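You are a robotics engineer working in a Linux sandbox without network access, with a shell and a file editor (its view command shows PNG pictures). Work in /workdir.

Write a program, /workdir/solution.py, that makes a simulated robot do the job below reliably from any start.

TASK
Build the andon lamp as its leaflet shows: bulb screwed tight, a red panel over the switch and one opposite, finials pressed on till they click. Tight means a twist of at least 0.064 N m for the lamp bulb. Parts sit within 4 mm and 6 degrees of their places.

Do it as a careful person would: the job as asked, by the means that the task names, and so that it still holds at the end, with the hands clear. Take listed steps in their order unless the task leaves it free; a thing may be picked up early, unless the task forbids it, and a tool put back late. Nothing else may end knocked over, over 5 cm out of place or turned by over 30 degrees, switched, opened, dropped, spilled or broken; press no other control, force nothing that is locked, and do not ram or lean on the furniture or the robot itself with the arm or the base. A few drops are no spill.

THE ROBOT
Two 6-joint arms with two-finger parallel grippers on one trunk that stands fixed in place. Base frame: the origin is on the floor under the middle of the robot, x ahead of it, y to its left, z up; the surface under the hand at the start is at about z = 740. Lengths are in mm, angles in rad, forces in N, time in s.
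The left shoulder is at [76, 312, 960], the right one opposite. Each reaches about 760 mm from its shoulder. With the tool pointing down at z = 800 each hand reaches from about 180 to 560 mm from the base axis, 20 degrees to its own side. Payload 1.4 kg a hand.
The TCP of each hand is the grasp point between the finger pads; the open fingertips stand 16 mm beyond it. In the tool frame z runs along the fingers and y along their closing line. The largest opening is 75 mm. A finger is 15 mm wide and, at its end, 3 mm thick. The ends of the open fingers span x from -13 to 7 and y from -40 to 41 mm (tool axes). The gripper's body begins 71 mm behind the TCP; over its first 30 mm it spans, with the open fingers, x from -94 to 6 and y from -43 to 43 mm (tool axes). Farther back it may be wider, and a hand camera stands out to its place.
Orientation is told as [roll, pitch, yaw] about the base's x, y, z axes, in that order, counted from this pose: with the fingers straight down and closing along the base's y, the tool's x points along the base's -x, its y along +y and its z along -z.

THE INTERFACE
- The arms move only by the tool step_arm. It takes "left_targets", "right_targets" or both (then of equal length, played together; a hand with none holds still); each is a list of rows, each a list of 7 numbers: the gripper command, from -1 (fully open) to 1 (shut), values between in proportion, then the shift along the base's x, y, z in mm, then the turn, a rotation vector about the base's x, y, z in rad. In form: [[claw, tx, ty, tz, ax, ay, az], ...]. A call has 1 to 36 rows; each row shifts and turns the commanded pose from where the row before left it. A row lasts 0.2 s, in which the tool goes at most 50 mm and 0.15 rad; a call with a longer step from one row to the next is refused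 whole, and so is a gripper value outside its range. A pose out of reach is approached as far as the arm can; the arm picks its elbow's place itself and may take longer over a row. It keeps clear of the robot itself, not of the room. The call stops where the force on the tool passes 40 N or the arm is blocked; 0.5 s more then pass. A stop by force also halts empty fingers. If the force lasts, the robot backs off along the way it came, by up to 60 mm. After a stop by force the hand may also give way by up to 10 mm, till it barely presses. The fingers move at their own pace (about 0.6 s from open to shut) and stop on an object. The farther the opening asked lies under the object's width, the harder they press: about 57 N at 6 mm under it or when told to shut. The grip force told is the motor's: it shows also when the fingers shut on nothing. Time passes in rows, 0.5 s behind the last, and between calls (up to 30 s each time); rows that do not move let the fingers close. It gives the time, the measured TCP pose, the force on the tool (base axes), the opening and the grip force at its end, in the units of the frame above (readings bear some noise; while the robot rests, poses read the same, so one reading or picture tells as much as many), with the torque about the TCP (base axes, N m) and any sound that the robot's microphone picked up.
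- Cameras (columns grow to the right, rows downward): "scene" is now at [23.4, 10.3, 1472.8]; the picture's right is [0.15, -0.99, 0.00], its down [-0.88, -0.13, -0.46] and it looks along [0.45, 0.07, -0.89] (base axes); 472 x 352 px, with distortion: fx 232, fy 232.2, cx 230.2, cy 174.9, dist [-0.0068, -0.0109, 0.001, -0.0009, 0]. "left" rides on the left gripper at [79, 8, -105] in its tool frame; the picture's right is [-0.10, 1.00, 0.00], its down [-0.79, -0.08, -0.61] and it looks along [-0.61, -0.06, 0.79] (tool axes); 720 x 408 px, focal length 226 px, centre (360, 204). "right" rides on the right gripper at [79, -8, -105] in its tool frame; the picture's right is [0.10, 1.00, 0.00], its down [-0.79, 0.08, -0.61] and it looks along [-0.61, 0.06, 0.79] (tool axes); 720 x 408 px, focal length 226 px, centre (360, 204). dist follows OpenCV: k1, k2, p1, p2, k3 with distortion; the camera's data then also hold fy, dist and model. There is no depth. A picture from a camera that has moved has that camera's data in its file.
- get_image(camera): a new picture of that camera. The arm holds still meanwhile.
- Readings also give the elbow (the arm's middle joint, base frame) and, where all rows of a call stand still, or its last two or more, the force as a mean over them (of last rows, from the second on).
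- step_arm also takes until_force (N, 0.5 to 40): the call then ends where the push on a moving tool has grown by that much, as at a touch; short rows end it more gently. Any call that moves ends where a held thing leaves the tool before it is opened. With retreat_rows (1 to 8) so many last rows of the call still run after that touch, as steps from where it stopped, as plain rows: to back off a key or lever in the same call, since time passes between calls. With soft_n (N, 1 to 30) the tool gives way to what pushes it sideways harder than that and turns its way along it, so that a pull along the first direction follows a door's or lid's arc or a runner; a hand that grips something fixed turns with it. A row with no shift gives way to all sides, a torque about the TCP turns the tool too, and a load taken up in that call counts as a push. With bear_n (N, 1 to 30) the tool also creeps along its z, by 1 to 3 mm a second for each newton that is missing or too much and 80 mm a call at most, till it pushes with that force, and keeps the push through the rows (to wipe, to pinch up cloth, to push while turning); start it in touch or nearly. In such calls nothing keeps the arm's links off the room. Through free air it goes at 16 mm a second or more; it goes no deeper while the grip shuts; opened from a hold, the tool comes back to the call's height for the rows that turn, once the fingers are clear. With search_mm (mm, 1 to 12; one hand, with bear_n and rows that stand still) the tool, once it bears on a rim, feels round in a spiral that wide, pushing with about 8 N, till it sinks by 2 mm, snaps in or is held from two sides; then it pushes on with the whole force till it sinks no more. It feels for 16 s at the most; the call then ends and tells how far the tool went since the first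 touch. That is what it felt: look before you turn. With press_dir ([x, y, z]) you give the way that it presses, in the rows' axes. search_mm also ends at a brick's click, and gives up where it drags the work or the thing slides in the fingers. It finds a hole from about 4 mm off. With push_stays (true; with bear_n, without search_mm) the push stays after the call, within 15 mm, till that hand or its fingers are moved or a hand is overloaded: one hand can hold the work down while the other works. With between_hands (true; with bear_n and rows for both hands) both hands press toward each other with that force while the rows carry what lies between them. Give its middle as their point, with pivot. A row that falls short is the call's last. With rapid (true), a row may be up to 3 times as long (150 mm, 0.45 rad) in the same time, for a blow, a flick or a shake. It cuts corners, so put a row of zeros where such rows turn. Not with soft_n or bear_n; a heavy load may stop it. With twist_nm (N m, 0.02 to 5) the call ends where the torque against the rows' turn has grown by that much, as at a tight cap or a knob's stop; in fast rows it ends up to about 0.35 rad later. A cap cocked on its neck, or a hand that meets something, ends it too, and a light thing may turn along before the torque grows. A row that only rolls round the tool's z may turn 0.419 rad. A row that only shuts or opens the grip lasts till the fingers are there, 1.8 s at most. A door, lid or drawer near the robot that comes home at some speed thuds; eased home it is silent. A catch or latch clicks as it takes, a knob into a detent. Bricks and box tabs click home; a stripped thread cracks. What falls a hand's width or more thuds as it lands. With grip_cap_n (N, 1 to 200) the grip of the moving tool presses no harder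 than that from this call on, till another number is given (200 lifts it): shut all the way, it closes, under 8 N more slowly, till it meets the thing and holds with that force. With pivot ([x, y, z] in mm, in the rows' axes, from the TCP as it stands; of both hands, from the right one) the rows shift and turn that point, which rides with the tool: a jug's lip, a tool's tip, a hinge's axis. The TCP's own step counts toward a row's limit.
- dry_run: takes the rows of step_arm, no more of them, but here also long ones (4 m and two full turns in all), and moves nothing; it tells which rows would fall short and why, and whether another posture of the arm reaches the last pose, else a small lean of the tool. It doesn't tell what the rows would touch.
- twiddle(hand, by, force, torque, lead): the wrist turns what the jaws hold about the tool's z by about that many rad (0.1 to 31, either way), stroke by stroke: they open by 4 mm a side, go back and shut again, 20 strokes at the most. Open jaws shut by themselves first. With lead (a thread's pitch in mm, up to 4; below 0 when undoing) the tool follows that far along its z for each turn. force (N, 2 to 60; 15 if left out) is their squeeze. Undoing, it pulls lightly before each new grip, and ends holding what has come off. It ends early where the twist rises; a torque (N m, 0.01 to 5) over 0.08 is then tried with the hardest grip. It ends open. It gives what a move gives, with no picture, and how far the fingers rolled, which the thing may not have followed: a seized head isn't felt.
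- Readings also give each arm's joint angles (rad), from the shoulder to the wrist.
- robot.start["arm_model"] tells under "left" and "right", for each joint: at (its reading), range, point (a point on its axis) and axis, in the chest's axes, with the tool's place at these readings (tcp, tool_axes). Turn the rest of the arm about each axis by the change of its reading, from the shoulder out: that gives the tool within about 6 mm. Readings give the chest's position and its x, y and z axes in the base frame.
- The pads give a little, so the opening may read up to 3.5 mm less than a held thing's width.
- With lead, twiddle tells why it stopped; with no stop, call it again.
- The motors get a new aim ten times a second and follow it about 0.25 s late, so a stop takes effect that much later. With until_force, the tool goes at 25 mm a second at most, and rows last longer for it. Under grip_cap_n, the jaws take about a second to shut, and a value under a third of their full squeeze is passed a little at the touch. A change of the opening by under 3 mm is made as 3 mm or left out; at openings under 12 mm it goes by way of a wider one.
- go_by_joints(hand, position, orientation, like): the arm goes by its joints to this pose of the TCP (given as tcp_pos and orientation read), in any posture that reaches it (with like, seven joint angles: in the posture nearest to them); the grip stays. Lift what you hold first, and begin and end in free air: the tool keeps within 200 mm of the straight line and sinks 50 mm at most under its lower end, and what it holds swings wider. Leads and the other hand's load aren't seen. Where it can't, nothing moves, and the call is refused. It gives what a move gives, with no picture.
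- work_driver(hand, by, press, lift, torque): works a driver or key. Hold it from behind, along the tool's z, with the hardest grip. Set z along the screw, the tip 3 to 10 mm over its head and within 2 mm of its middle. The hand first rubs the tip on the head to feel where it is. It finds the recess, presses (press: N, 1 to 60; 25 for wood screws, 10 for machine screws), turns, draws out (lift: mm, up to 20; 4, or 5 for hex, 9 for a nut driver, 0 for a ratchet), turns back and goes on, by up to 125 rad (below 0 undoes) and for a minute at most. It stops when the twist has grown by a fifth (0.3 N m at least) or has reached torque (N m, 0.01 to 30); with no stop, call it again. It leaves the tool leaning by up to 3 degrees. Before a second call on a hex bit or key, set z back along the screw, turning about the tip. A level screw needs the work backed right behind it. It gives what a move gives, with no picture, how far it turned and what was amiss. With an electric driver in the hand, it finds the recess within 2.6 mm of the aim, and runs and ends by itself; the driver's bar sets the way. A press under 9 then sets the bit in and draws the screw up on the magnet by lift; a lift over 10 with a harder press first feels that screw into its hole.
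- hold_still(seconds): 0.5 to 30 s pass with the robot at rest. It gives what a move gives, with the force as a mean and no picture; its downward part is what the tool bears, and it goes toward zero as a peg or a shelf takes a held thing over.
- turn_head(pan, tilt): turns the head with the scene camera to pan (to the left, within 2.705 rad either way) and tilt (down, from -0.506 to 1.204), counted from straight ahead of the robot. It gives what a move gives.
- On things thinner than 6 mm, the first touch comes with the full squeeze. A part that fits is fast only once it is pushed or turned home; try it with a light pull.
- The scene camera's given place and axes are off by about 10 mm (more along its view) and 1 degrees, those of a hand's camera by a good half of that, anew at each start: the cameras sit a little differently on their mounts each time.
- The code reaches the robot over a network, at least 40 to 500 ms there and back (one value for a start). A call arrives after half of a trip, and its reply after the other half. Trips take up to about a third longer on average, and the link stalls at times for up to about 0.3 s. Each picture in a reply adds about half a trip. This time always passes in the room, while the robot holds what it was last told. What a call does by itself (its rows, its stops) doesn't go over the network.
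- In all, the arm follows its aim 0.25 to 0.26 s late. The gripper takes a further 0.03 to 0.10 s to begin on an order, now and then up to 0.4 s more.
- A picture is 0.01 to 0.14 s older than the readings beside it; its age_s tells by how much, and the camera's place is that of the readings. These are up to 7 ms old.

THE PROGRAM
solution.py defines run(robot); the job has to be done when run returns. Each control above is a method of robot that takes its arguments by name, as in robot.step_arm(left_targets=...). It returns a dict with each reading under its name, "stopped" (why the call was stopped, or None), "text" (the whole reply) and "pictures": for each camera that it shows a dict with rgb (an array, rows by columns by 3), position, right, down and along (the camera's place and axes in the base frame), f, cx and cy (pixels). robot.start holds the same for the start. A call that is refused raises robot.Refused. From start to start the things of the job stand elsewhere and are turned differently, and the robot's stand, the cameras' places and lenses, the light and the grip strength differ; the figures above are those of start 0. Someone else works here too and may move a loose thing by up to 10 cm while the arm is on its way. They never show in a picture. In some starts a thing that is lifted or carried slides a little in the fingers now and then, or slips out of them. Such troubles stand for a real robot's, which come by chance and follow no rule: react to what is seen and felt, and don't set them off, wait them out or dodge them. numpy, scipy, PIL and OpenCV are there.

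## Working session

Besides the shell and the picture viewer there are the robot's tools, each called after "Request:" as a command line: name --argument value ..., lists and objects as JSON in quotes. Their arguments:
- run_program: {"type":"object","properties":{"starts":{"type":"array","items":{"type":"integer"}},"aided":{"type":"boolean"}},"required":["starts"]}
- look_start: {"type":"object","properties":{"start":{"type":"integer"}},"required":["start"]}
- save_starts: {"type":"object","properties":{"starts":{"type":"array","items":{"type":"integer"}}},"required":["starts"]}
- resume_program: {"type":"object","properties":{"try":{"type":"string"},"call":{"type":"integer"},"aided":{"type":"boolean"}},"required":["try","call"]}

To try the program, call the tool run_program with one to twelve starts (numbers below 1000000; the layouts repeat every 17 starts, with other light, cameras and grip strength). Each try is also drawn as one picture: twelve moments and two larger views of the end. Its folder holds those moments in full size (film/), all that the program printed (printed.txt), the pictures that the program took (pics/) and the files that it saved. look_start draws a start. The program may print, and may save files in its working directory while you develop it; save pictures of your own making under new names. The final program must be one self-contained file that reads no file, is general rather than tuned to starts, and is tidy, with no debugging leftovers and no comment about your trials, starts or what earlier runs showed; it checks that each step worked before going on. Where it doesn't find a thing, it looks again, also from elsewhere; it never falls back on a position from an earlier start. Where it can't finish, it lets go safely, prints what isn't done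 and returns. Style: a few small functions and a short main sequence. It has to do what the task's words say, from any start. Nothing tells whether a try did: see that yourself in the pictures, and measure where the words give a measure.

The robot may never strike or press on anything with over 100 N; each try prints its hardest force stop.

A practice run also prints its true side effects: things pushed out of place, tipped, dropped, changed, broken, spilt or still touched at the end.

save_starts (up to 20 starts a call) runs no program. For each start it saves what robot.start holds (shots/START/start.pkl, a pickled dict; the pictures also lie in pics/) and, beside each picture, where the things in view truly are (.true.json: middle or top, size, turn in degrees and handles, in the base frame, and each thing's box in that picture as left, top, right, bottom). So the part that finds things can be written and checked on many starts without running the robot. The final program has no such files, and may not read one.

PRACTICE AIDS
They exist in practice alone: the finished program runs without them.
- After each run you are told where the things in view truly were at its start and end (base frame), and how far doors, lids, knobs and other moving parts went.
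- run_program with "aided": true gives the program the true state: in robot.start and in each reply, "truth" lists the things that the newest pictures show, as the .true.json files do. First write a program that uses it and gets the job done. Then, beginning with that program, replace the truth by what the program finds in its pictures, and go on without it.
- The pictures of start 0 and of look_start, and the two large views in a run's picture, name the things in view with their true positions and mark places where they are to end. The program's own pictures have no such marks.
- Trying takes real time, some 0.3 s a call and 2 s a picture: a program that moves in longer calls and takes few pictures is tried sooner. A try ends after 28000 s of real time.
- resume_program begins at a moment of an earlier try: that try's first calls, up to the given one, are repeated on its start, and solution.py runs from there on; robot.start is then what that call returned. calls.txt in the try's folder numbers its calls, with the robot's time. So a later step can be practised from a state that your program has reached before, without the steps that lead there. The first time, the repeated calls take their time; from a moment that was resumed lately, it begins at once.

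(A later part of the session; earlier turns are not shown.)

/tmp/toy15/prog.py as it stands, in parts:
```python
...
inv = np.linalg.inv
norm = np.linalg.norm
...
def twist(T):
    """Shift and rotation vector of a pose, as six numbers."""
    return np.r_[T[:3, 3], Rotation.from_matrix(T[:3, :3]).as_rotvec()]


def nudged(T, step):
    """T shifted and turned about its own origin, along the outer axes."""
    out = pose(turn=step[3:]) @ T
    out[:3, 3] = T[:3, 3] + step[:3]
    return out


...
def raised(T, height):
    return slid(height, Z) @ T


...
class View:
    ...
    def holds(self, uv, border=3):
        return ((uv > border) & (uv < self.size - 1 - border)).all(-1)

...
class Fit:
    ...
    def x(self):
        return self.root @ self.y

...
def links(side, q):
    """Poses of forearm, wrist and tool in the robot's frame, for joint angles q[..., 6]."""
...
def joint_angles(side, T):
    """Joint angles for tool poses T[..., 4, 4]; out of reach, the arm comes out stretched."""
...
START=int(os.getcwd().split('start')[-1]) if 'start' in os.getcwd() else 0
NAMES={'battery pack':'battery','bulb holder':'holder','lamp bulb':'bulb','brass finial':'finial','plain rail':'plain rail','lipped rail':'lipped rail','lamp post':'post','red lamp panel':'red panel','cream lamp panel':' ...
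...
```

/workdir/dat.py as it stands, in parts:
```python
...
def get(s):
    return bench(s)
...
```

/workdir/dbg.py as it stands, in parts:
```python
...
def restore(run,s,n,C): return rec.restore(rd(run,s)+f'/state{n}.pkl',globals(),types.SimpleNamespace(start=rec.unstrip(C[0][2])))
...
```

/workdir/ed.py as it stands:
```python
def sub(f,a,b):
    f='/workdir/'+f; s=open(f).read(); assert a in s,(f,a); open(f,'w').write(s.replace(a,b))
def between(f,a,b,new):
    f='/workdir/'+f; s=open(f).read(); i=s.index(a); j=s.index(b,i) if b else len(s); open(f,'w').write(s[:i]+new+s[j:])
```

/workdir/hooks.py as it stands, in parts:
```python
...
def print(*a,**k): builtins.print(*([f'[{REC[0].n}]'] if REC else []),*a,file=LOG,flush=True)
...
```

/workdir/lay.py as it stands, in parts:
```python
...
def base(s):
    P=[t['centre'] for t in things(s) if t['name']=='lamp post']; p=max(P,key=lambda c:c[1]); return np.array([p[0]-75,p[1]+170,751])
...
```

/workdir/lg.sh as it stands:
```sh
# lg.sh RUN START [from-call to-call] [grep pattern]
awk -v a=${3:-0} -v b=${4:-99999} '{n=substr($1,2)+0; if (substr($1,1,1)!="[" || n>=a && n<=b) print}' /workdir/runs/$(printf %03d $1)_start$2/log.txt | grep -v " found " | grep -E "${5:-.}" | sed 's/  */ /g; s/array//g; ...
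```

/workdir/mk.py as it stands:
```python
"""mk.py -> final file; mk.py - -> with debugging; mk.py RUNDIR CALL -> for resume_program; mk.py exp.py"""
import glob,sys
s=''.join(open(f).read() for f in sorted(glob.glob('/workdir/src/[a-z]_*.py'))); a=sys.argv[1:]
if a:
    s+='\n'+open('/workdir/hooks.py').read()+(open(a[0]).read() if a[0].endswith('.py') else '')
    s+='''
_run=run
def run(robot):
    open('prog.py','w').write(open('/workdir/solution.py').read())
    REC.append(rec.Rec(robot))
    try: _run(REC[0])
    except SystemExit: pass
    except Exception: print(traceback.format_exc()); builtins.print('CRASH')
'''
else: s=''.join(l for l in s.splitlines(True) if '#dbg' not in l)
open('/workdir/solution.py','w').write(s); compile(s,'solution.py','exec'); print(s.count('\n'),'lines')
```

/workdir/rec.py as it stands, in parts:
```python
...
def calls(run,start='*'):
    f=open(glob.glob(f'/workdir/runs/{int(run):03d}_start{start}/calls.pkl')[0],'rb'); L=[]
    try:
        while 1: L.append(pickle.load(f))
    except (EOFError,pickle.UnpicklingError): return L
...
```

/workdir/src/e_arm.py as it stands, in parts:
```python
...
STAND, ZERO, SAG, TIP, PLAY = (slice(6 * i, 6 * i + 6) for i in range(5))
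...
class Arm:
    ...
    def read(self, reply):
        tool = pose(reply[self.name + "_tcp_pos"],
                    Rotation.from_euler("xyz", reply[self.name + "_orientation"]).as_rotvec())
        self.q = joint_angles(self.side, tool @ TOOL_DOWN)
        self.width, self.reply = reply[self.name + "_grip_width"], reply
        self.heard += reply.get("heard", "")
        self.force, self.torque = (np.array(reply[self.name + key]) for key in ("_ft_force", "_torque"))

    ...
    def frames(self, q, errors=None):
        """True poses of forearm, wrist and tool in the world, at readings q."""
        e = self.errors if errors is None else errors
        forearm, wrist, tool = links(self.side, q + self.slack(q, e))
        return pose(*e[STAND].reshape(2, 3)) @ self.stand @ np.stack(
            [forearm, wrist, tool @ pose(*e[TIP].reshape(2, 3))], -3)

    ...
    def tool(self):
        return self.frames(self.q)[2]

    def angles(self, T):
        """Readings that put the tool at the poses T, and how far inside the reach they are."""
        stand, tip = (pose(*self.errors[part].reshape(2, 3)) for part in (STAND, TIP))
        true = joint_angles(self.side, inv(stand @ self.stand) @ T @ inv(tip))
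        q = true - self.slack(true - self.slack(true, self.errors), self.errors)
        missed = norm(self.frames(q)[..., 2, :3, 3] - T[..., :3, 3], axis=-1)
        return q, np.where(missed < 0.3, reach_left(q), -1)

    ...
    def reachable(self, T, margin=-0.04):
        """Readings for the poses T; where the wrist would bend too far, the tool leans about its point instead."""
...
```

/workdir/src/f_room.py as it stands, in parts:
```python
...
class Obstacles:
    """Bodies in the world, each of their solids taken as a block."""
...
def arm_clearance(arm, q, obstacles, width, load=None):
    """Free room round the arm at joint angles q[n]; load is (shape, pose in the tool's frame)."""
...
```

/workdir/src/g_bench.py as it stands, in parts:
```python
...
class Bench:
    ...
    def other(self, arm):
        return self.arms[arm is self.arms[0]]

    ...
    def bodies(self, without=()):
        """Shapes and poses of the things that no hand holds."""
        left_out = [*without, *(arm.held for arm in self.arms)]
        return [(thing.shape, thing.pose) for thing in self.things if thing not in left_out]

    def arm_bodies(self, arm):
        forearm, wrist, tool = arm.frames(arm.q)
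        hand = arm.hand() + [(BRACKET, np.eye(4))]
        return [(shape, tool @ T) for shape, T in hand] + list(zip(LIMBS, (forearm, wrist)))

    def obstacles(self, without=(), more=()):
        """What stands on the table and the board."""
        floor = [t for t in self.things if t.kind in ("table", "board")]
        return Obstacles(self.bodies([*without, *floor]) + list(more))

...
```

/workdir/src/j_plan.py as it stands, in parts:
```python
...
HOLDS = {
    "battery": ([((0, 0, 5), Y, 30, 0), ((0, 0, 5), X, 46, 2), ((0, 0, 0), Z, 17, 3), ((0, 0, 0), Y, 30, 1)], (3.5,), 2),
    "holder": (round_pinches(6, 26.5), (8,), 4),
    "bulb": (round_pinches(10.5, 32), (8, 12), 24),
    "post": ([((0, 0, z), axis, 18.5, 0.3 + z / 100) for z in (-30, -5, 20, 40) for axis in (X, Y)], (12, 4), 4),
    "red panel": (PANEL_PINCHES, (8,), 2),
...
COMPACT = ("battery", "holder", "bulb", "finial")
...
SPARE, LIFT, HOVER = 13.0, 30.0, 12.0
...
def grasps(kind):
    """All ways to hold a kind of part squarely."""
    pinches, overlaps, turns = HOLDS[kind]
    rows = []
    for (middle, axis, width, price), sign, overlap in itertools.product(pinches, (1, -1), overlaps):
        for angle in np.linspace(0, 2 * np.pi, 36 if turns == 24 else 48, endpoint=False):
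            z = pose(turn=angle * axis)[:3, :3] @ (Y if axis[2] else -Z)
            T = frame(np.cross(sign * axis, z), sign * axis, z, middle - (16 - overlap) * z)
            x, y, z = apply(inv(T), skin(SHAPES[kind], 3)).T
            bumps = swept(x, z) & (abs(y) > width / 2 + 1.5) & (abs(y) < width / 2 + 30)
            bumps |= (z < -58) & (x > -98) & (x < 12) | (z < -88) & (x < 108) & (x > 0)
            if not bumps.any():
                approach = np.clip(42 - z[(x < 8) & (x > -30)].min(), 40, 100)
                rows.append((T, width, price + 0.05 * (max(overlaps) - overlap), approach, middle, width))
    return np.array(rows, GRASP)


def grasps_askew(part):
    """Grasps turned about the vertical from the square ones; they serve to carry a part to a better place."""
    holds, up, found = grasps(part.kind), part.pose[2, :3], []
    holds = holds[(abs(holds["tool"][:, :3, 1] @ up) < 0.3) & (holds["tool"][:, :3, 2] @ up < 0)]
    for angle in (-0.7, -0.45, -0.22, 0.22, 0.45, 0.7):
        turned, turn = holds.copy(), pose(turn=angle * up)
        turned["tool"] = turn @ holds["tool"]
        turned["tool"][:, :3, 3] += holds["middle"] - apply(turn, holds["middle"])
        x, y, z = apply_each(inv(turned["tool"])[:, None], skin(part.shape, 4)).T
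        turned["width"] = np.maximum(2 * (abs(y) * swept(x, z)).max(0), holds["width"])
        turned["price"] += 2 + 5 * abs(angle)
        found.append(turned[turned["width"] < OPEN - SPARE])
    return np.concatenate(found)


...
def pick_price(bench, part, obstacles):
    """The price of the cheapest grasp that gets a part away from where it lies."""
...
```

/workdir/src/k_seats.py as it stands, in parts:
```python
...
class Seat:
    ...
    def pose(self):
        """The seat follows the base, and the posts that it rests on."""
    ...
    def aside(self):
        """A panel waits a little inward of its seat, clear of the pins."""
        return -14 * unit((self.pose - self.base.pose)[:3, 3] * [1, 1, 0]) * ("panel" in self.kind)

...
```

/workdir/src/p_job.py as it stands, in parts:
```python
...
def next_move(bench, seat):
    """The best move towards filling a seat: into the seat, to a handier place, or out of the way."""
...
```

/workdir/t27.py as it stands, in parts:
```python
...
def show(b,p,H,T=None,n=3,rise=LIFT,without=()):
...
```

```bash
cd /workdir && python - <<'EOF'
from ed import *
J='src/j_plan.py'
sub(J,'np.linspace(0, 2 * np.pi, 36 if turns == 24 else 48, endpoint=False)','np.radians(np.arange(0, 360, 5))')
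sub(J,'pinches, overlaps, turns = HOLDS[kind]','pinches, overlaps, _ = HOLDS[kind]')
between(J,'    for angle in (-0.7','        x, y, z = apply_each','''    closing = holds["tool"][:, :3, 1]
    levelling = Rotation.from_rotvec(np.cross(up, closing) * (closing @ up)[:, None])
    for angle in (-0.7, -0.45, -0.22, 0, 0.22, 0.45, 0.7):
        turned, turn = holds.copy(), (Rotation.from_rotvec(angle * up) * levelling).as_matrix()
        turned["tool"][:, :3, 3] -= holds["middle"]
        turned["tool"][:, :3] = turn @ turned["tool"][:, :3]
        turned["tool"][:, :3, 3] += holds["middle"]
''')
sub(J,'''"""Grasps turned about the vertical from the square ones;''','''"""Grasps that close level, turned aside from the square ones;''')
sub(J,'.max(0), holds["width"])','.max(0), holds["width"] + 0.1)')
EOF
export OMP_NUM_THREADS=1; python t26.py 6 & python t26.py 12; wait
```

```text
6 [440.  50.] 49s  base-60:1 fin>1r9(30,12 sk) base-0:1 | bul>0r5(35,35) lip>0l6(0,67)
12 [490.   0.] 58s  bat>0r9(0,0) fin>0r4(0,0) base-100:1 fin>0l6(35,35) base-40:1 | lip>0l6(0,67)
```

```bash
cd /workdir
cat toy.py
```

```text
"""offline kinematic stand-in: python toy.py START [drop=N] [move=N]"""
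import runpy,os,sys,types,pickle,json,time
os.chdir('/workdir'); import t16,lay; from dev import *
def render(cam,f,c,size,bodies):
    W,H=size; Zb=np.full((H,W),1e4,np.float32); im=np.zeros((H,W,3),np.float32)+COLOURS['room']; cols=np.array(list(COLOURS.values()),np.float32); up=inv(cam)[:3,2]
    light=unit(up+.35*inv(cam)[:3,0]+.2*inv(cam)[:3,1])
    for sh,T in bodies:
        T=inv(cam)@T
        for pl,co,m in zip(sh.planes_at(T).astype(np.float32),apply(T,sh.corners),sh.material):
            if (co[:,2]<1).all(): continue
            uv=c+f*co[:,:2]/np.maximum(co[:,2:],1); lo,hi=(uv.min(0),uv.max(0)+2) if (co[:,2]>1).all() else (np.zeros(2),np.array(size))
            x0,y0=np.clip(lo,0,size).astype(int); x1,y1=np.clip(hi,0,size).astype(int)
            if x1<=x0 or y1<=y0: continue
            pl=np.unique(pl,axis=0); u=((np.arange(x0,x1)-c[0])/f).astype(np.float32)[None,None]; v=((np.arange(y0,y1)-c[1])/f).astype(np.float32)[None,:,None]
            sl=pl[:,0,None,None]*u+pl[:,1,None,None]*v+pl[:,2,None,None]+np.float32(1e-9); r=-pl[:,3,None,None]/sl; e=np.where(sl<0,r,-1e9); near=e.max(0)
            hit=(near<np.where(sl>0,r,1e9).min(0))&(near>1)&(near<Zb[y0:y1,x0:x1])
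            if hit.any(): Zb[y0:y1,x0:x1][hit]=near[hit]; im[y0:y1,x0:x1][hit]=cols[m]*np.exp(.35*(pl[e[:,hit].argmax(0),:3]@light-1))[:,None]
    return (cv2.GaussianBlur(im,(0,0),.7)+np.random.normal(0,1.5,im.shape)).clip(0,255).astype(np.uint8)
class Toy:
    class Refused(Exception): pass
    def __init__(s,n,opt):
        s.b=t16.fake(n); s.st=pickle.load(open(f'shots/{n}/start.pkl','rb')); s.t=0; s.opt=opt; s.rng=np.random.default_rng(n); s.picks=0; s.turned=0
        while sum(t.kind=='finial' for t in s.b.things)<4:
            p=np.r_[s.rng.uniform(-190,60),s.rng.uniform(-200,90),9.1]
            if s.b.obstacles().gaps(p[None])[0]>40: s.b.things.append(Thing('finial',pose(p)))
        for a in s.b.arms: a.read(s.st); a.errors[ZERO][3:]=s.rng.normal(0,.03,3); a.cmd=links(a.side,a.q)[2]
        s.seats=lamp_seats(s.b.base); s.start={**s.reply(),'pictures':{c:s.pic(c) for c in('left','right','scene')}}
    def reply(s,stopped=None,text=''):
        r=dict(stopped=stopped,text=text,time=s.t)
        for a in s.b.arms:
            T=links(a.side,a.q)[2]; r.update({a.name+'_tcp_pos':T[:3,3],a.name+'_orientation':Rotation.from_matrix((T@TOOL_DOWN)[:3,:3]).as_euler('xyz'),a.name+'_grip_width':a.width,a.name+'_ft_force':[0,0,0],a.name+'_torque':[0,0,0],a.name+'_gripper_force':0})
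        return r
    def pic(s,c):
        bodies=s.b.bodies()+[x for a in s.b.arms for x in s.b.arm_bodies(a) if x[0] is not BRACKET or a.name!=c]+[(a.held.shape,a.tool@a.held.pose) for a in s.b.arms if a.held]; p=dict(s.st['pictures'][c]); p.pop('dist',0); a=s.b.arms[c=='right']
        if c=='scene': told=View(p).told; cam=a.stand@told
        else: cam=a.tool@a.mount; told=links(a.side,a.q)[2]@a.mount; p.update(right=told[:3,0],down=told[:3,1],along=told[:3,2],position=told[:3,3])
        p['rgb']=render(cam,p['f'],np.array([p['cx'],p['cy']])-.5,p['rgb'].shape[1::-1],bodies); return p
    def get_image(s,camera): return {**s.reply(),'pictures':{camera:s.pic(camera)}}
    def turn_head(s,**k): return s.reply()
    def twiddle(s,**k): return s.reply(text='the twist rose')
    def rest(s,t):
        for seat in s.seats:
            for G in alike(t.kind,seat.local) if seat.kind==t.kind else []:
                g=gap(G,t.pose)
                if norm(g[:2])<3 and norm(g[3:])<.15 and g[2]<seat.entry: t.pose=G; print('   TOY seated',t.kind,g[:3]); return
        R=max(LOOKS[t.kind][1],key=lambda R:abs(R[2,:3]@t.pose[2,:3])) if t.kind not in('bulb','post') else None
        if t.kind in('bulb','post') or t.kind=='finial' and t.pose[2,2]<.8: T=pose(turn=np.arctan2(t.pose[1,2],t.pose[0,2])*Z)@ON_END
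        else:
            k=abs(t.pose[2,:3]).argmax(); d=t.pose[:3,k]*np.sign(t.pose[2,k]); T=pose(turn=unit(np.cross(d,Z))*np.arccos(d[2].clip(-1,1)))@t.pose
        h=t.pose[2,3]; T[:3,3]=t.pose[:3,3]; t.pose=raised(T,ground(T[:3,3])-apply(T,t.shape.points)[:,2].min()); print('   TOY put down',t.kind,t.pose[:3,3],'fell %.0f'%(h-t.pose[2,3]))
    def step_arm(s,**k):
        a=s.b.arms['right_targets' in k]; rows=k[a.name+'_targets']; s.t+=.2*len(rows)+.9; assert 0<len(rows)<=36; worst=9
        for r in rows:
            assert norm(r[1:4])<=50 and norm(r[4:])<=.15,r
            a.cmd=nudged(a.cmd,np.array(r[1:])); a.q=joint_angles(a.side,a.cmd); w=OPEN*(1-r[0])/2
            if reach_left(a.q)<-.07: print('   TOY out of reach',a.q)
            if a.held and w>a.width+1: t=a.held; t.pose=a.tool@t.pose; a.held=None; s.rest(t)
            if not a.held:
                if w<1<a.width:
                    for t in s.b.things:
                        if t.kind in HOLDS and norm((t.pose-a.tool)[:3,3])<120:
                            x,y,z=apply(inv(a.tool)@t.pose,skin(t.shape,3)).T; m=(abs(x)<7)&(z<16)&(z>-5)&(abs(y)<a.width/2)
                            if m.sum()>3: a.held=t; t.pose=pose(-Y*(y[m].max()+y[m].min())/2)@inv(a.tool)@t.pose; w=np.ptp(y[m])-1; s.picks+=1; s.since=0; break
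                a.width=w
            if not a.held: worst=min(worst,arm_clearance(a,a.q[None],s.b.obstacles(),a.width+2)[0]) if len(rows)<8 or r is rows[-1] else worst
        if worst<-2.5: print('   TOY hand overlaps by %.1f'%worst)
        if a.held:
            s.since+=1
            if s.picks==s.opt.get('drop') and s.since==3: t=a.held; t.pose=pose([-120,-60*a.side,50])@pose(turn=[0,0,1]); a.held=None; a.width=0; s.rest(t); return s.reply('the thing left the tool')
            if a.held.kind=='finial' and abs((a.tool@a.held.pose)[2,3]-s.seats[-1].local[2,3])<2: return s.reply(text='click')
        return s.reply()
if __name__=='__main__':
    n=int(sys.argv[1]); r=Toy(n,{a.split('=')[0]:int(a.split('=')[1]) for a in sys.argv[2:]}); d=f'/tmp/toy{n}'; os.makedirs(d,exist_ok=True); os.chdir(d)
    G=runpy.run_path('/workdir/solution.py'); G['STIFFNESS'][:]*=1e6; G['run'](r)
    print('TOY END',sum(any(t.kind==s.kind and norm((t.pose-s.local)[:3,3])<1 for t in r.b.things) for s in r.seats),'of 19','t=%.0f'%r.t)
```

```bash
cd /workdir && python mk.py -
```

```text
2204 lines
```

Request:
run_program --starts '[18,22,27]' --aided true

```text
start 18: the program ran to its end; ended at 252 s after 66 calls; force stops 0; side effects: none; picture: runs/021_start18/film.png
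truly, at the start (base frame, mm): battery pack middle [628.0, 41.0, 755.0], turned 91.0 degrees; bulb holder middle [306.0, -199.0, 766.0], turned -123.0 degrees; lamp post middle [565.0, -170.0, 839.0], turned -90.0 degrees; red lamp panel middle [333.0, 170.0, 813.0], turned -90.0 degrees; plain rail middle [389.0, 271.0, 756.0], turned -12.0 degrees; lamp post middle [565.0, -230.0, 839.0], turned -90.0 degrees; cream lamp panel middle [403.0, 170.0, 813.0], turned -90.0 degrees; plain rail middle [359.0, 419.0, 756.0], turned 172.0 degrees; lamp post middle [565.0, -290.0, 839.0], turned -90.0 degrees; red lamp panel middle [473.0, 170.0, 813.0], turned -90.0 degrees; lipped rail middle [563.0, 358.0, 762.0], turned -75.0 degrees; lamp post middle [565.0, -350.0, 839.0], turned -90.0 degrees; cream lamp panel middle [543.0, 170.0, 813.0], turned -90.0 degrees; lipped rail middle [427.0, 502.0, 751.0], turned -21.0 degrees; lamp bulb middle [326.0, -284.0, 767.0], turned 55.0 degrees; brass finial middle [448.0, 146.0, 760.0], turned 93.0 degrees
truly, at the end (base frame, mm): battery pack middle [628.0, 41.0, 755.0], turned 91.0 degrees; bulb holder middle [306.0, -199.0, 766.0], turned -123.0 degrees; lamp post middle [565.0, -170.0, 839.0], turned -90.0 degrees; red lamp panel middle [333.0, 170.0, 813.0], turned -90.0 degrees; plain rail middle [389.0, 271.0, 756.0], turned -12.0 degrees; lamp post middle [565.0, -230.0, 839.0], turned -90.0 degrees; cream lamp panel middle [403.0, 170.0, 813.0], turned -90.0 degrees; plain rail middle [359.0, 419.0, 756.0], turned 172.0 degrees; lamp post middle [565.0, -290.0, 839.0], turned -90.0 degrees; red lamp panel middle [473.0, 170.0, 813.0], turned -90.0 degrees; lipped rail middle [563.0, 358.0, 762.0], turned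 -75.0 degrees; lamp post middle [565.0, -350.0, 839.0], turned -90.0 degrees; cream lamp panel middle [543.0, 170.0, 813.0], turned -90.0 degrees; lipped rail middle [427.0, 502.0, 751.0], turned -21.0 degrees; lamp bulb middle [326.0, -284.0, 767.0], turned 55.0 degrees; brass finial middle [448.0, 146.0, 760.0], turned 93.0 degrees
filled 0 of 19

start 22: the program ran to its end; ended at 2264 s after 690 calls; force stops 0; side effects: none; picture: runs/021_start22/film.png
truly, at the start (base frame, mm): battery pack middle [317.0, -303.0, 759.0], turned -76.0 degrees; bulb holder middle [226.0, -164.0, 765.0], turned 127.0 degrees; lamp post middle [515.0, -220.0, 839.0], turned -90.0 degrees; red lamp panel middle [283.0, 120.0, 813.0], turned -90.0 degrees; plain rail middle [390.0, 225.0, 756.0], turned 0.0 degrees; lamp post middle [515.0, -280.0, 839.0], turned -90.0 degrees; cream lamp panel middle [353.0, 120.0, 813.0], turned -90.0 degrees; plain rail middle [449.0, 479.0, 745.0], turned -147.0 degrees; lamp post middle [515.0, -340.0, 839.0], turned -90.0 degrees; red lamp panel middle [423.0, 120.0, 813.0], turned -90.0 degrees; lipped rail middle [352.0, 323.0, 762.0], turned 67.0 degrees; lamp post middle [515.0, -400.0, 839.0], turned -90.0 degrees; cream lamp panel middle [493.0, 120.0, 813.0], turned -90.0 degrees; lipped rail middle [521.0, 296.0, 762.0], turned -69.0 degrees; lamp bulb middle [554.0, -369.0, 767.0], turned -60.0 degrees; brass finial middle [218.0, -61.0, 748.0], turned -128.0 degrees
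truly, at the end (base frame, mm): bulb holder middle [440.0, -50.0, 796.0], turned 90.0 degrees; lamp post middle [515.0, -220.0, 839.0], turned -89.0 degrees; red lamp panel middle [283.0, 120.0, 813.0], turned -90.0 degrees; plain rail middle [390.0, 225.0, 756.0], turned 0.0 degrees; lamp post middle [515.0, -280.0, 839.0], turned -90.0 degrees; cream lamp panel middle [357.0, 105.0, 813.0], turned -90.0 degrees; plain rail middle [449.0, 479.0, 745.0], turned -147.0 degrees; lamp post middle [515.0, -340.0, 839.0], turned -90.0 degrees; red lamp panel middle [423.0, 120.0, 813.0], turned -90.0 degrees; lipped rail middle [352.0, 323.0, 762.0], turned 67.0 degrees; lamp post middle [321.0, -315.0, 760.0], turned -6.0 degrees; cream lamp panel middle [497.0, 120.0, 813.0], turned -90.0 degrees; lipped rail middle [521.0, 296.0, 762.0], turned -69.0 degrees; lamp bulb middle [558.0, -369.0, 767.0], turned -4.0 degrees; brass finial middle [218.0, -61.0, 748.0], turned -128.0 degrees; brass finial middle [597.0, -245.0, 749.0], turned -167.0 degrees
filled 2 of 19

start 27: the program ran to its end; ended at 1013 s after 310 calls; force stops 0; side effects: none; picture: runs/021_start27/film.png
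truly, at the start (base frame, mm): battery pack middle [394.0, -32.0, 759.0], turned 107.0 degrees; bulb holder middle [498.0, -88.0, 766.0], turned 125.0 degrees; lamp post middle [565.0, -20.0, 839.0], turned -90.0 degrees; red lamp panel middle [333.0, 320.0, 813.0], turned -90.0 degrees; plain rail middle [440.0, 425.0, 756.0], turned 0.0 degrees; lamp post middle [565.0, -80.0, 839.0], turned -90.0 degrees; cream lamp panel middle [403.0, 320.0, 813.0], turned -90.0 degrees; plain rail middle [440.0, 470.0, 756.0], turned 0.0 degrees; lamp post middle [565.0, -140.0, 839.0], turned -90.0 degrees; red lamp panel middle [473.0, 320.0, 813.0], turned -90.0 degrees; lipped rail middle [440.0, 515.0, 762.0], turned 0.0 degrees; lamp post middle [565.0, -200.0, 839.0], turned -90.0 degrees; cream lamp panel middle [543.0, 320.0, 813.0], turned -90.0 degrees; lipped rail middle [447.0, 617.0, 758.0], turned -133.0 degrees; lamp bulb middle [428.0, -175.0, 767.0], turned 74.0 degrees; brass finial middle [286.0, -46.0, 760.0], turned -2.0 degrees
truly, at the end (base frame, mm): bulb holder middle [455.0, 152.0, 796.0], turned -177.0 degrees; lamp post middle [508.0, 209.0, 855.0], turned -88.0 degrees; red lamp panel middle [332.0, 306.0, 823.0], turned -91.0 degrees; plain rail middle [440.0, 425.0, 756.0], turned 0.0 degrees; lamp post middle [512.0, 99.0, 855.0], turned -88.0 degrees; cream lamp panel middle [403.0, 320.0, 813.0], turned -90.0 degrees; plain rail middle [440.0, 470.0, 756.0], turned 0.0 degrees; lamp post middle [398.0, 206.0, 855.0], turned 2.0 degrees; red lamp panel middle [473.0, 320.0, 813.0], turned -90.0 degrees; lipped rail middle [440.0, 515.0, 762.0], turned 0.0 degrees; lamp post middle [402.0, 96.0, 855.0], turned -88.0 degrees; cream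 lamp panel middle [543.0, 320.0, 813.0], turned -90.0 degrees; lipped rail middle [447.0, 618.0, 758.0], turned -134.0 degrees; lamp bulb middle [455.0, 152.0, 822.0], turned -170.0 degrees; brass finial middle [286.0, -46.0, 760.0], turned -2.0 degrees; brass finial middle [264.0, 25.0, 748.0], turned -86.0 degrees
filled 7 of 19
```

```bash
cd /workdir && W=200 ./lg.sh 21 18 | head -60
```

```text
[36] == room call 36 t=123 cpu=82
[40] at grasp [1.6 1.3 3.9 4 -8.3 2.8] [-3.6 -1.8 -0.6] 
[42] shut 48.4 48.0 54.1 [-1.4 -0.2 -4.7 6.2 7.3 0] [2.1 1.1 0.8]
[44] slid [-75.4 0 -1 0.2 -88 -25.2] [8.9 3.7 0.4] 48.4
[45] slid [-101.4 -1.5 -1.5 -1.7 -85 -33] [1.5 -1.4 -0.9] 48.4
[49] base [-99.9 -1.7 -33] [-94.3 -3.1 -34.6]
[54] at grasp [-1.2 -0.8 -0.7 3.6 5 2.2] [-1.1 0.2 -0.8] 
[56] shut 48.4 48.0 54.1 [-0.4 0.8 0.4 -3.6 2 -0.8] [-0.5 0.7 -0.3]
[57] slid [-0.9 0 -0.3 -6.2 -19.3 3.7] [1.2 -1.5 1.8] 48.4
[58] slid [-1.6 1.9 -0.5 -11.3 -39 16.4] [2.1 -1.5 0.3] 48.4
[59] slid [-2.5 2.5 -0 -15.5 -55.1 8] [3.6 -2.7 0] 48.4
[60] slid [-4.7 4.2 -0.7 -13.2 -64.2 7.9] [1.7 0.1 -0.8] 48.4
[64] base [-4.3 5 7.9] [-94.6 1.7 -25.8]
[64] setback: no grasp reaches the part
[64] setback: no grasp reaches the part
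[64] setback: no grasp reaches the part
[64] setback: no grasp reaches the part
[64] setback: no grasp reaches the part
[64] setback: no grasp reaches the part
[64] setback: no grasp reaches the part
[64] setback: no grasp reaches the part
[64] setback: no grasp reaches the part
[64] setback: no grasp reaches the part
[64] setback: no grasp reaches the part
[64] setback: no grasp reaches the part
[64] setback: no grasp reaches the part
[64] setback: no grasp reaches the part
[64] Giving up: no grasp reaches the part Not done: battery, holder, bulb, post, post, post, post, red panel, red panel, cream panel, cream panel, plain rail, plain rail, lipped rail, lipped rail, fin
[66] == end t=252 cpu=161 0
```

```bash
cd /workdir && grep found runs/021_start18/log.txt | cut -c1-90; cat > t28.py <<'EOF'
from dbg import *
import t27
run,s,n=sys.argv[1:4]; C=rec.calls(run,s); b,_=restore(run,s,n,C); b.base.pose=pose(-float(os.environ.get("D",0))*X)@b.base.pose
for a in b.arms: print(a.errors[ZERO]*1e3)
for p in b.things:
    if p.kind.startswith(sys.argv[4]) and not p.seated:
        print(p.kind,twist(p.pose),p.rest,pick_price(b,p,b.obstacles([p])))
        t27.show(b,p,grasps(p.kind),n=2)
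        if p.kind in COMPACT: t27.show(b,p,grasps_askew(p),n=2)
EOF
export OMP_NUM_THREADS=1; D=94 python t28.py 21 18 36 bat; W=160 ./lg.sh 21 27 0 999 "==|setback|move|base|check|bulb " | awk '!/no grasp/ || !s[$1]++'
```

```text
[23]   found battery [137.  41.   3.] 2 False 0.35
[23]   found holder [-184. -199.   15.] 0 True 0.44
[23]   found bulb [-164. -285.   16.] 0 True 0.53
[23]   found plain rail [-131.  419.    5.] 0 True 0.41
[23]   found plain rail [-102.  271.    5.] 0 False 0.47
[23]   found lipped rail [ 72. 358.  11.] 0 True 0.46
[23]   found finial [  66. -260.    9.] 0 True 0.45
[23]   found finial [  -7. -151.    9.] 0 True 0.53
[23]   found finial [-42. 146.   9.] 0 True 0.42
[23]   found finial [  82. -425.    9.] 0 True 0.47
[36]   found lipped rail [-64. 501.  -0.] 0 False 0.33
[-1.38 -5.09  0.91 20.96 25.37 38.66]
[  1.     0.43   0.41  91.7  -14.73  -3.03]
battery [137.26  41.31   3.41   1.83  -1.77  -0.68] 2 5.1784157815945395
left 46.0 tilt 33 [0.14 0.21 0.26 0.12 0.11] [ 4. 12. 16. 12. 16.] above 4.4 []
left 17.0 tilt 49 [0.45 0.51 0.56 0.45 0.46] [-4. -4. -4. -4. -4.] above -1.5 [('cream panel', 1), ('red panel', -4), ('cream panel', -4)]
right 17.0 tilt 49 [ 0.01 -0.01 -0.03  0.01  0.01] [-4. -4. -4. -4. -4.] above -1.5 [('red panel', -4), ('cream panel', -4)]
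right 17.0 tilt 48 [0.06 0.04 0.03 0.06 0.06] [-4. -5. -4. -4. -4.] above -1.2 [('red panel', -4), ('cream panel', -5)]
left 46.0 tilt 33 [0.14 0.21 0.27 0.13 0.12] [ 4. 12. 16. 12. 16.] above 4.6 []
left 46.0 tilt 38 [0.27 0.33 0.37 0.26 0.25] [-5. -3. 16.  3. 12.] above 4.4 [('base', -5)]
right 60.0 tilt 38 [0.17 0.25 0.32 0.16 0.15] [13. 13. 16. 16. 16.] above -6.6 []
right 56.0 tilt 38 [0.18 0.26 0.33 0.17 0.16] [-0. -2. 16.  7. 15.] above -6.6 [('base', -2)]
[49] == room call 49 t=190 cpu=145
[61] base [-39.6 0.4 23.5] [-35.4 1.6 33.5]
[61] == battery [0 0] call 61 t=248 cpu=155
[61] move battery left 5.6 [-95.7 -182.2 8.1] to [-35.4 1.6 31.3] None [0 0] 30.0
[75] check 0.7 0.0 0 [0.1 0 0 0 0.1 -0.6] 0.0 0 [0.3 -0.9 -1.4 -8.9 1.1 2.3] (([0.5, -0.6, -1.3]), 92.0, 0)
[75] == holder [0 0] call 75 t=286 cpu=160
[75] move holder left 1.9 [7.9 -238.1 15] to [-35.5 1.6 45.2] None [30 30] 26.0
[89] check 0.59 0.73 385 [-0.3 0.5 0.2 1.1 -1.6 0.8] 0.84 376 [-2.1 -0.3 1.9 0.2 -9.8 -1.8] (([0.4, 0.9, -0.2]), -178.0, 0)
[89] == bulb [0 0] call 89 t=323 cpu=166
[102] move bulb right 8.7 [-58.4 -324.2 16.2] to [-157.2 -293.2 16.2] 0 [21 15] 32.0
[116] move bulb left 2.7 [-160.9 -292.7 15.5] to [-35.3 1.3 78.7] None [42 45] 32.0
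[119] setback: the bulb is not where it was
[129] move bulb left 2.7 [-160.9 -292.7 16.1] to [-35.3 1.5 78.7] None [45 45] 32.0
[145] check 0.68 0.49 285 [0.2 0.7 0.6 -1.4 0.6 -0.1] 0.51 294 [-0.2 0.4 2 2.7 3.4 -6] (([0.3, 0.1, 0.3]), -171.0, 0)
[157] bulb 2.36 77.7 [-35.6 2.2 30.4] (([-35., 2., 78]), 54.0, 0) (([-35., 2., 45]), -178.0, 0)
[165] bulb 2.35 76.7 [-35.8 1.8 29.5] (([-35., 2., 77]), -79.0, 0) (([-35., 2., 45]), -179.0, 0)
[173] bulb 2.35 75.7 [-35.6 2 29.3] (([-35., 2., 76]), 146.0, 0) (([-35., 2., 45]), -179.0, 0)
[181] bulb 2.36 74.6 [-35.4 2.4 32.6] (([-35., 2., 75]), 13.0, 0) (([-35., 2., 45]), -178.0, 0)
[189] bulb 2.36 73.6 [-35.4 2.4 30.7] (([-35., 3., 74]), -122.0, 0) (([-35., 3., 45]), -178.0, 0)
[197] bulb 2.36 72.6 [-35.7 2 28.3] (([-35., 3., 73]), 103.0, 0) (([-35., 3., 45]), -178.0, 0)
[205] bulb 2.36 71.6 [-35.6 2.4 30] (([-35., 2., 72]), -32.0, 0) (([-35., 2., 45]), -179.0, 0)
[213] bulb 2.36 70.7 [-35.6 3.2 30] (([-35., 2., 71]), -166.0, 0) (([-35., 2., 45]), -179.0, 0)
[220] bulb 0.08 70.7 [-35.7 2.9 30.1] (([-35., 2., 71]), -170.0, 0) (([-35., 2., 45]), -177.0, 0)
[227] bulb 0.05 70.7 [-35.7 3 30.6] (([-35., 2., 71]), -170.0, 0) (([-35., 2., 45]), -177.0, 0)
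[228] == post [55 55] call 228 t=753 cpu=226
[228] move post left 2.9 [75 -170 88] to [17.6 59.6 103.7] None [40 40] 18.0
[245] check 0.69 0.83 516 [-0.1 -0.4 -0.2 -1 1.3 1.9] 0.88 468 [0.6 -0.5 -1.6 -1.2 44.5 0.2] (([0.7, 0 , 0.3]), -88.0, 0)
[245] == post [55 -55] call 245 t=801 cpu=235
[245] move post right 3.3 [75 -230 88] to [21 -51 103.7] None [45 45] 18.0
[263] check 0.65 0.79 645 [0.1 0.2 0.1 -0.4 -0 -0.8] 0.85 576 [3.4 0.5 0.1 -2.3 60.9 14.7] (([1.3, 0.3, 0.3]), -88.0, 0)
[263] == post [-55 55] call 263 t=853 cpu=243
[263] move post right 3.3 [75 -290 88] to [-92.7 55.2 103.7] None [45 45] 18.0
[279] check 0.61 0.87 579 [0.5 0 0.1 -0.4 0.5 1.6] 0.86 496 [0.3 1.2 -0.1 -22.4 0.5 30.6] (([-0.1, 1.4, 0.3]), 2.0, 0)
[279] == post [-55 -55] call 279 t=900 cpu=249
[279] move post right 2.4 [75 -350 88] to [-89.4 -55.4 103.7] None [30 30] 18.0
[295] check 0.62 0.74 444 [0.1 0.2 0.2 -0.2 0.3 -1.7] 0.3 345 [-0.5 -3.4 -1.3 -67.3 56.2 -14.2] (([1 , 1 , 0.3]), -88.0, 0)
[295] == red panel [55 0] call 295 t=942 cpu=253
[295] move red panel left 8.1 [-157 170 62] to [19.1 3.7 97.8] None [40 40] 4.0
[302] setback: no free way for the arm
[302] move red panel left 9.6 [-46.3 0 38.3] to [19.2 3.8 117.8] None [180 40] 4.0
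[302] setback: no free way for the arm
[302] move red panel left 12.6 [-46.3 0 38.3] to [19.2 3.8 117.8] None [180 40] 4.0
[302] setback: no free way for the arm
[302] move red panel left 15.6 [-46.3 0 38.3] to [19.2 3.8 117.8] None [180 40] 4.0
[302] setback: no free way for the arm
[302] move red panel left 18.6 [-46.3 0 38.3] to [19.2 3.8 117.8] None [180 40] 4.0
[302] setback: no free way for the arm
[302] move red panel left 21.6 [-46.3 0 38.3] to [19.2 3.8 117.8] None [180 40] 4.0
[302] setback: no free way for the arm
[302] move red panel left 24.6 [-46.3 0 38.3] to [19.2 3.8 117.8] None [180 40] 4.0
[302] setback: no free way for the arm
[302] move red panel left 27.6 [-46.3 0 38.3] to [19.2 3.8 117.8] None [180 40] 4.0
[302] setback: no free way for the arm
[302] move red panel left 30.6 [-46.3 0 38.3] to [19.2 3.8 117.8] None [180 40] 4.0
[302] setback: no free way for the arm
[302] move red panel left 33.6 [-46.3 0 38.3] to [19.2 3.8 117.8] None [180 40] 4.0
[302] setback: no free way for the arm
[302] move red panel left 36.6 [-46.3 0 38.3] to [19.2 3.8 117.8] None [180 40] 4.0
[302] setback: no free way for the arm
[302] move red panel left 39.6 [-46.3 0 38.3] to [19.2 3.8 117.8] None [180 40] 4.0
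[302] setback: no free way for the arm
[302] move red panel left 42.6 [-46.3 0 38.3] to [19.2 3.8 117.8] None [180 40] 4.0
[302] setback: no free way for the arm
[302] move red panel left 45.6 [-46.3 0 38.3] to [19.2 3.8 117.8] None [180 40] 4.0
[302] setback: no free way for the arm
[302] move red panel left 48.6 [-46.3 0 38.3] to [19.2 3.8 117.8] None [180 40] 4.0
[302] setback: no free way for the arm
[302] move red panel left 51.6 [-46.3 0 38.3] to [19.2 3.8 117.8] None [180 40] 4.0
[302] setback: no free way for the arm
[310] == end t=1013 cpu=412 7
```

```bash
cd /workdir && grep found runs/021_start22/log.txt | cut -c1-70 | head -30;  W=130 ./lg.sh 21 22 0 999 "==|setback|move|base|check|bulb " | awk '{k=$2 $3 $4 $5 $6} !s[$1 k]++' | head -90
```

```text
[23]   found holder [-214. -114.   15.] 0 False 0.34
[23]   found plain rail [-50. 275.   5.] 0 True 0.46
[23]   found plain rail [  9. 529.  -7.] 0 False 0.58
[23]   found lipped rail [-88. 373.  10.] 0 True 0.6
[23]   found lipped rail [ 81. 346.   9.] 0 False 0.35
[23]   found finial [ 156. -195.   -3.] 1 True 0.44
[23]   found finial [-222.  -12.   -3.] 1 True 0.39
[23]   found finial [-200. -244.    9.] 0 True 0.34
[23]   found finial [  78. -395.    8.] 1 True 0.46
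[36]   found battery [-123. -253.    8.] 0 True 0.39
[673]   found bulb [ 115. -319.   16.] 0 True 0.33
[49] == room call 49 t=187 cpu=97
[49] == battery [0 0] call 49 t=187 cpu=100
[49] move battery right 5.6 [-122.6 -253.1 8.2] to [-0.4 0 31.3] None [0 0] 30.0
[65] check 0.54 0.0 0 [0 0 0 0 0 0] 0.09 150 [1.3 -0.5 5.8 5.9 8.6 -5.6] (([0.6, 0.2, -1.3]), -90.0, 0)
[65] == holder [0 0] call 65 t=243 cpu=105
[65] move holder right 1.3 [-213.7 -113.9 14.8] to [-0.6 -0.2 45.2] None [0 15] 26.0
[81] check 0.53 0.37 367 [0.4 -0 0.3 0.6 0.4 -1.1] 0.65 370 [0.1 0 3.8 -13.9 -8 -3.8] (([0.6, -0.3, -0.2]), 90.0, 0)
[81] == bulb [0 0] call 81 t=288 cpu=110
[114] setback: no bulb is in sight
[153] setback: no bulb is in sight
[192] setback: no bulb is in sight
[231] setback: no bulb is in sight
[270] setback: no bulb is in sight
[307] setback: no bulb is in sight
[346] setback: no bulb is in sight
[385] setback: no bulb is in sight
[424] setback: no bulb is in sight
[461] setback: no free way for the arm
[500] setback: no bulb is in sight
[534] setback: no bulb is in sight
[573] setback: no bulb is in sight
[608] setback: no bulb is in sight
[647] setback: no bulb is in sight
[673] move post right 6.8 [75 -350 88] to [-118.9 -265 9.3] 0 [60 30] 18.0
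[688] setback: the post is not where it was
[690] == end t=2263 cpu=725 2
```

```bash
cd /workdir && cat > t29.py <<'EOF'
"""truth changes: python t29.py RUN START"""
from dbg import *
run,s=sys.argv[1:3]; C=rec.calls(run,s); B=lay.base(int(s)%17); known=[]
for n,c in enumerate(C):
    for t in c[2].get('truth') or []:
        k=NAMES.get(t['name'],t['name']); p=np.array(t['centre'])-B
        same=[u for u in known if u[0]==k]
        if not any(norm(u[1]-p)<2.5 and (abs((u[2]-t['yaw']+180)%360-180)<8) for u in same):
            known.append((k,p,t['yaw']))
            if n>0 and (len(sys.argv)<4 or k.startswith(sys.argv[3])): print(n,k,p,t['yaw'],t['tilt'],end='; ')
EOF
python t29.py 21 22
```

```text
4 finial [-200. -244.    9.] 57.0 0; 21 finial [ 157. -195.   -2.] -167.0 0; 57 battery [-128. -254.   40.] -76.0 1; 58 battery [-3. -1. 44.] -89.0 5; 60 battery [-3.  4. 43.] -88.0 7; 60 bulb [ 114. -319.   16.] -39.0 90; 61 battery [ 0.  0. 29.] -89.0 4; 61 bulb [ 117. -319.   16.] -4.0 90; 63 battery [ 0.  0. 20.] -90.0 0; 71 holder [-216. -117.   48.] 127.0 15; 72 holder [ 1. -2. 58.] 90.0 0; 74 holder [ 3. -3. 54.] 90.0 2; 75 holder [ 0.  0. 46.] 90.0 0; 133 lamp plinth [-3.  0. 18.] -90.0 0; 217 cream panel [ 57. 170.  62.] -90.0 2; 221 lamp leaflet [320.  72. 122.] -92.0 0; 363 finial [  79. -397.    9.] -51.0 0; 618 cream panel [-83. 155.  62.] -90.0 2; 681 post [  72. -348.  119.] -90.0 1; 682 post [-118. -265.   41.] -5.0 90; 684 post [-119. -265.   10.] -6.0 90; 
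```

```bash
cd /workdir && cat > t30.py <<'EOF'
"""clearance along recorded moves: t30.py RUN START STATE calls..."""
from dbg import *
run,s,n=sys.argv[1:4]; C=rec.calls(run,s); b,_=restore(run,s,n,C)
for u in map(int,sys.argv[4:]):
    name,k,r=C[u]
    if name!='step_arm': print(u,name,k); continue
    a=b.arms['right_targets' in k]; rows=np.array(k[a.name+'_targets']); prev=[c[2] for c in C[:u] if 'left_tcp_pos' in c[2]][-1]; a.read(prev)
    T=links(a.side,a.q)[2]; Q=[a.q]
    for row in rows: T=nudged(T,row[1:]); Q.append(joint_angles(a.side,T))
    Q=np.array(Q); Qd=np.concatenate([np.linspace(p,q,4)[:-1] for p,q in zip(Q,Q[1:])]); a.read(r)
    res=[(round(float(m.min())),t.kind,t.pose[:2,3].round(),int(m.argmin())//3) for t in b.things for m in [arm_clearance(a,Qd,Obstacles([(t.shape,t.pose)]),a.width)] if m.min()<15.5]
    print(u,a.name,len(rows),'t',round(r['time']-prev['time'],1),a.frames(Q[0])[2][:3,3].round(),a.tool[:3,3].round(),'end err',(Q[-1]-a.q).round(2),sorted(res,key=lambda x:x[0])[:3],r['text'].split('\n')[0][:80] if r['stopped'] else '')
EOF
export OMP_NUM_THREADS=1; python t30.py 21 22 81 214 215 216 217 616 617 618 59 60
```

```text
214 get_image {'camera': 'left'}
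215 left 24 t 7.0 [-192.  504.  108.] [-13.  92. 135.] end err [-0.    0.02 -0.01  0.02 -0.   -0.  ] [(13, 'red panel', array([-17., 170.]), 23)] 
216 get_image {'camera': 'left'}
217 left 17 t 6.7 [-13.  92. 135.] [ 54. 210. 126.] end err [ 0.01 -0.04  0.02 -0.04  0.01  0.02] [(-1, 'cream panel', array([ 53., 170.]), 16)] 
616 left 20 t 4.8 [-186.  537.  307.] [-82. 333. 148.] end err [-0.   -0.    0.02 -0.04  0.02 -0.03] [] 
617 get_image {'camera': 'left'}
618 left 11 t 4.2 [-82. 333. 148.] [-166.  110.  194.] end err [ 0.   -0.01 -0.02  0.02 -0.02  0.01] [] 
59 get_image {'camera': 'right'}
60 right 9 t 4.2 [-3.  1. 63.] [-3.  5. 62.] end err [-0.  0. -0. -0. -0. -0.] [(-5, 'holder', array([-1.,  0.]), 2), (8, 'base', array([-1.,  0.]), 2), (8, 'battery', array([-1.,  0.]), 2)] 
```

```bash
cd /workdir && export OMP_NUM_THREADS=1; python t30.py 21 22 81 $(seq 590 618) | grep -v get_image | grep -v '\[\] $' | cut -c1-200; python - <<'EOF'
from dbg import *
C=rec.calls(21,22); print([ (n,c[0],list(c[2].get('pictures') or [])) for n,c in enumerate(C)][612:620])
print(C[618][2]['text'][:900])
EOF
```

```text
[(612, 'get_image', ['right']), (613, 'step_arm', []), (614, 'get_image', ['right']), (615, 'step_arm', []), (616, 'step_arm', []), (617, 'get_image', ['left']), (618, 'step_arm', []), (619, 'get_image', ['left'])]
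time: 2028.8
left_tcp_pos: [279.0, 53.6, 952.6]
left_orientation: [0.216, 0.501, -2.717]
left_ft_force: [-0.2, -1.5, -0.4]
left_torque: [-0.01, -0.05, 0.02]
left_grip_width: 14.6
left_gripper_force: 0.0
left_joint angles: [1.213, 0.014, 0.0, 2.11, 0.805, 2.073, -1.616]
left_elbow: [68.2, 278.1, 1224.1]
right_tcp_pos: [252.0, -481.8, 1059.3]
right_orientation: [-0.082, -0.23, -0.412]
right_ft_force: [1.3, -1.1, 0.5]
right_torque: [-0.02, -0.02, -0.03]
right_grip_width: 39.2
right_gripper_force: 0.0
right_joint angles: [-0.703, -0.049, 0.0, 1.541, 1.403, 1.583, -0.284]
right_elbow: [66.0, -305.0, 1223.9]
left joints allow a turn about the tool's z of: [0.349, -3.84]
chest position: [-0.1, 0.1, 960.0]
chest axes: [[1.0, 0.0, 0.0], [0.0, 1.0, 0.0], [0.0, 0.0, 1.0]]
head pan, tilt: [0.113, 1.103]
```

```bash
cd /workdir && cat > t31.py <<'EOF'
from dbg import *
C=rec.calls(21,27); b,_=restore(21,27,295,C); seat=b.seats[7]
m=next_move(b,seat); a=m.arm; p=m.part; print(m.cost,p.pose[:3,3])
a.read(C[302][2]); a.aim=a.q; a.held=p; a.claw=1; p.pose=inv(m.hold['tool']); print(a.q, (a.tool@p.pose)[:3,3], a.width)
goal=a.reachable(pose(seat.aside())@raised(m.goal,seat.entry+HOVER-(m.goal-seat.pose)[2,3])@inv(p.pose)); print(goal)
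O=Obstacles(b.bodies()+b.arm_bodies(b.other(a))); cl=lambda q:arm_clearance(a,q,O,4,(p.shape,p.pose))
print(cl(np.array([a.q,goal])), cl(np.linspace(a.q,goal,20)).round())
for h in (0,10,20,40,60,80,120):
    q,r=a.angles(raised(a.tool,h)); g,r2=a.angles(raised(a.frames(goal)[2],h)); print(h,r,cl(q[None]),r2,cl(g[None]))
EOF
export OMP_NUM_THREADS=1; python t31.py
```

```text
8.145890253296798 [-157.  170.   62.]
[ 0.37  0.3   2.08  1.04  2.2  -1.06] [-157.54  172.07   95.24] 3.5
[0.03 0.64 0.99 1.44 0.86 1.69]
[-6.45  8.69] [ -6.  -5.  -2.   0.   1.   1.  -2.  -2.  -0.  -2.  -3.  -3.  -4. -14.  -6.  -1.  -3.  -3.   0.   9.]
0 0.4927948439711871 [-6.46] 0.09361456162503679 [8.69]
10 0.45343460181965356 [-7.31] 0.04585196456938867 [8.69]
20 0.4140575606060206 [-8.91] -0.005091831935799762 [8.71]
40 0.3353601076940109 [-4.7] -0.12245175835589439 [16.]
60 0.2568455710704647 [-5.2] -0.3025291311364484 [16.]
80 0.17854652071953736 [-5.49] -1.0 [16.]
120 0.02219510818289927 [-4.9] -1.0 [16.]
```

```bash
cd /workdir && cat >> t31.py <<'EOF'
for t in b.things:
    if t is not p: 
        m_=arm_clearance(a,a.q[None],Obstacles([(t.shape,t.pose)]),4,(p.shape,p.pose))[0]
        if m_<15: print(t.kind,t.pose[:3,3],m_)
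print(a.refused, a.tool, b.other(a).q)
EOF
export OMP_NUM_THREADS=1; python t31.py | tail -n +11; W=200 ./lg.sh 21 27 295 302 | head -8
```

```text
120 0.02219510818289927 [-4.9] -1.0 [16.]
stands [0. 0. 0.] 13.755630638215266
[] [[  -0.01    1.      0.01 -158.65]
 [   0.76    0.      0.65  182.65]
 [   0.65    0.02   -0.76  154.41]
 [   0.      0.      0.      1.  ]] [1.01 0.73 0.93 1.17 2.   0.9 ]
[295] check 0.62 0.74 444 [0.1 0.2 0.2 -0.2 0.3 -1.7] 0.3 345 [-0.5 -3.4 -1.3 -67.3 56.2 -14.2] (([1 , 1 , 0.3]), -88.0, 0)
[295] == red panel [55 0] call 295 t=942 cpu=253
[295] move red panel left 8.1 [-157 170 62] to [19.1 3.7 97.8] None [40 40] 4.0
[298] standing 0.66 [-157.2 170.4 62 -0 -0 1.6]
[300] at grasp [1.2 0.1 0 -1.4 -2.4 0.5] [0 0.1 -0.4] (([0.2, -0.4, -0]), -90.0, 2)
[301] shut 3.5 4.0 59.8 [1.2 0 0 -1.4 -2.4 0.5] [-1 0 0.6]
[302] setback: no free way for the arm
[302] move red panel left 9.6 [-46.3 0 38.3] to [19.2 3.8 117.8] None [180 40] 4.0
```

```bash
cd /workdir && sed -i 's/^a.read(C\[302\]\[2\]);/b.other(a).read(C[302][2]); a.read(C[302][2]);/' t31.py && head -9 t31.py > /tmp/t && mv /tmp/t t31.py && export OMP_NUM_THREADS=1; python t31.py
```

```text
8.145890253296798 [-157.  170.   62.]
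[ 0.37  0.3   2.08  1.04  2.2  -1.06] [-157.54  172.07   95.24] 3.5
[0.03 0.64 0.99 1.44 0.86 1.69]
[13.76  8.69] [14.  9.  9.  5.  1.  1. -2. -2. -0. -2. -3. -3.  4.  4. -6. -1. -3. -3.  0.  9.]
0 0.4927948439711871 [13.75] 0.09361456162503679 [8.69]
10 0.45343460181965356 [16.] 0.04585196456938867 [8.69]
20 0.4140575606060206 [16.] -0.005091831935799762 [8.71]
40 0.3353601076940109 [16.] -0.12245175835589439 [16.]
60 0.2568455710704647 [16.] -0.3025291311364484 [16.]
80 0.17854652071953736 [16.] -1.0 [16.]
120 0.02219510818289927 [16.] -1.0 [16.]
```

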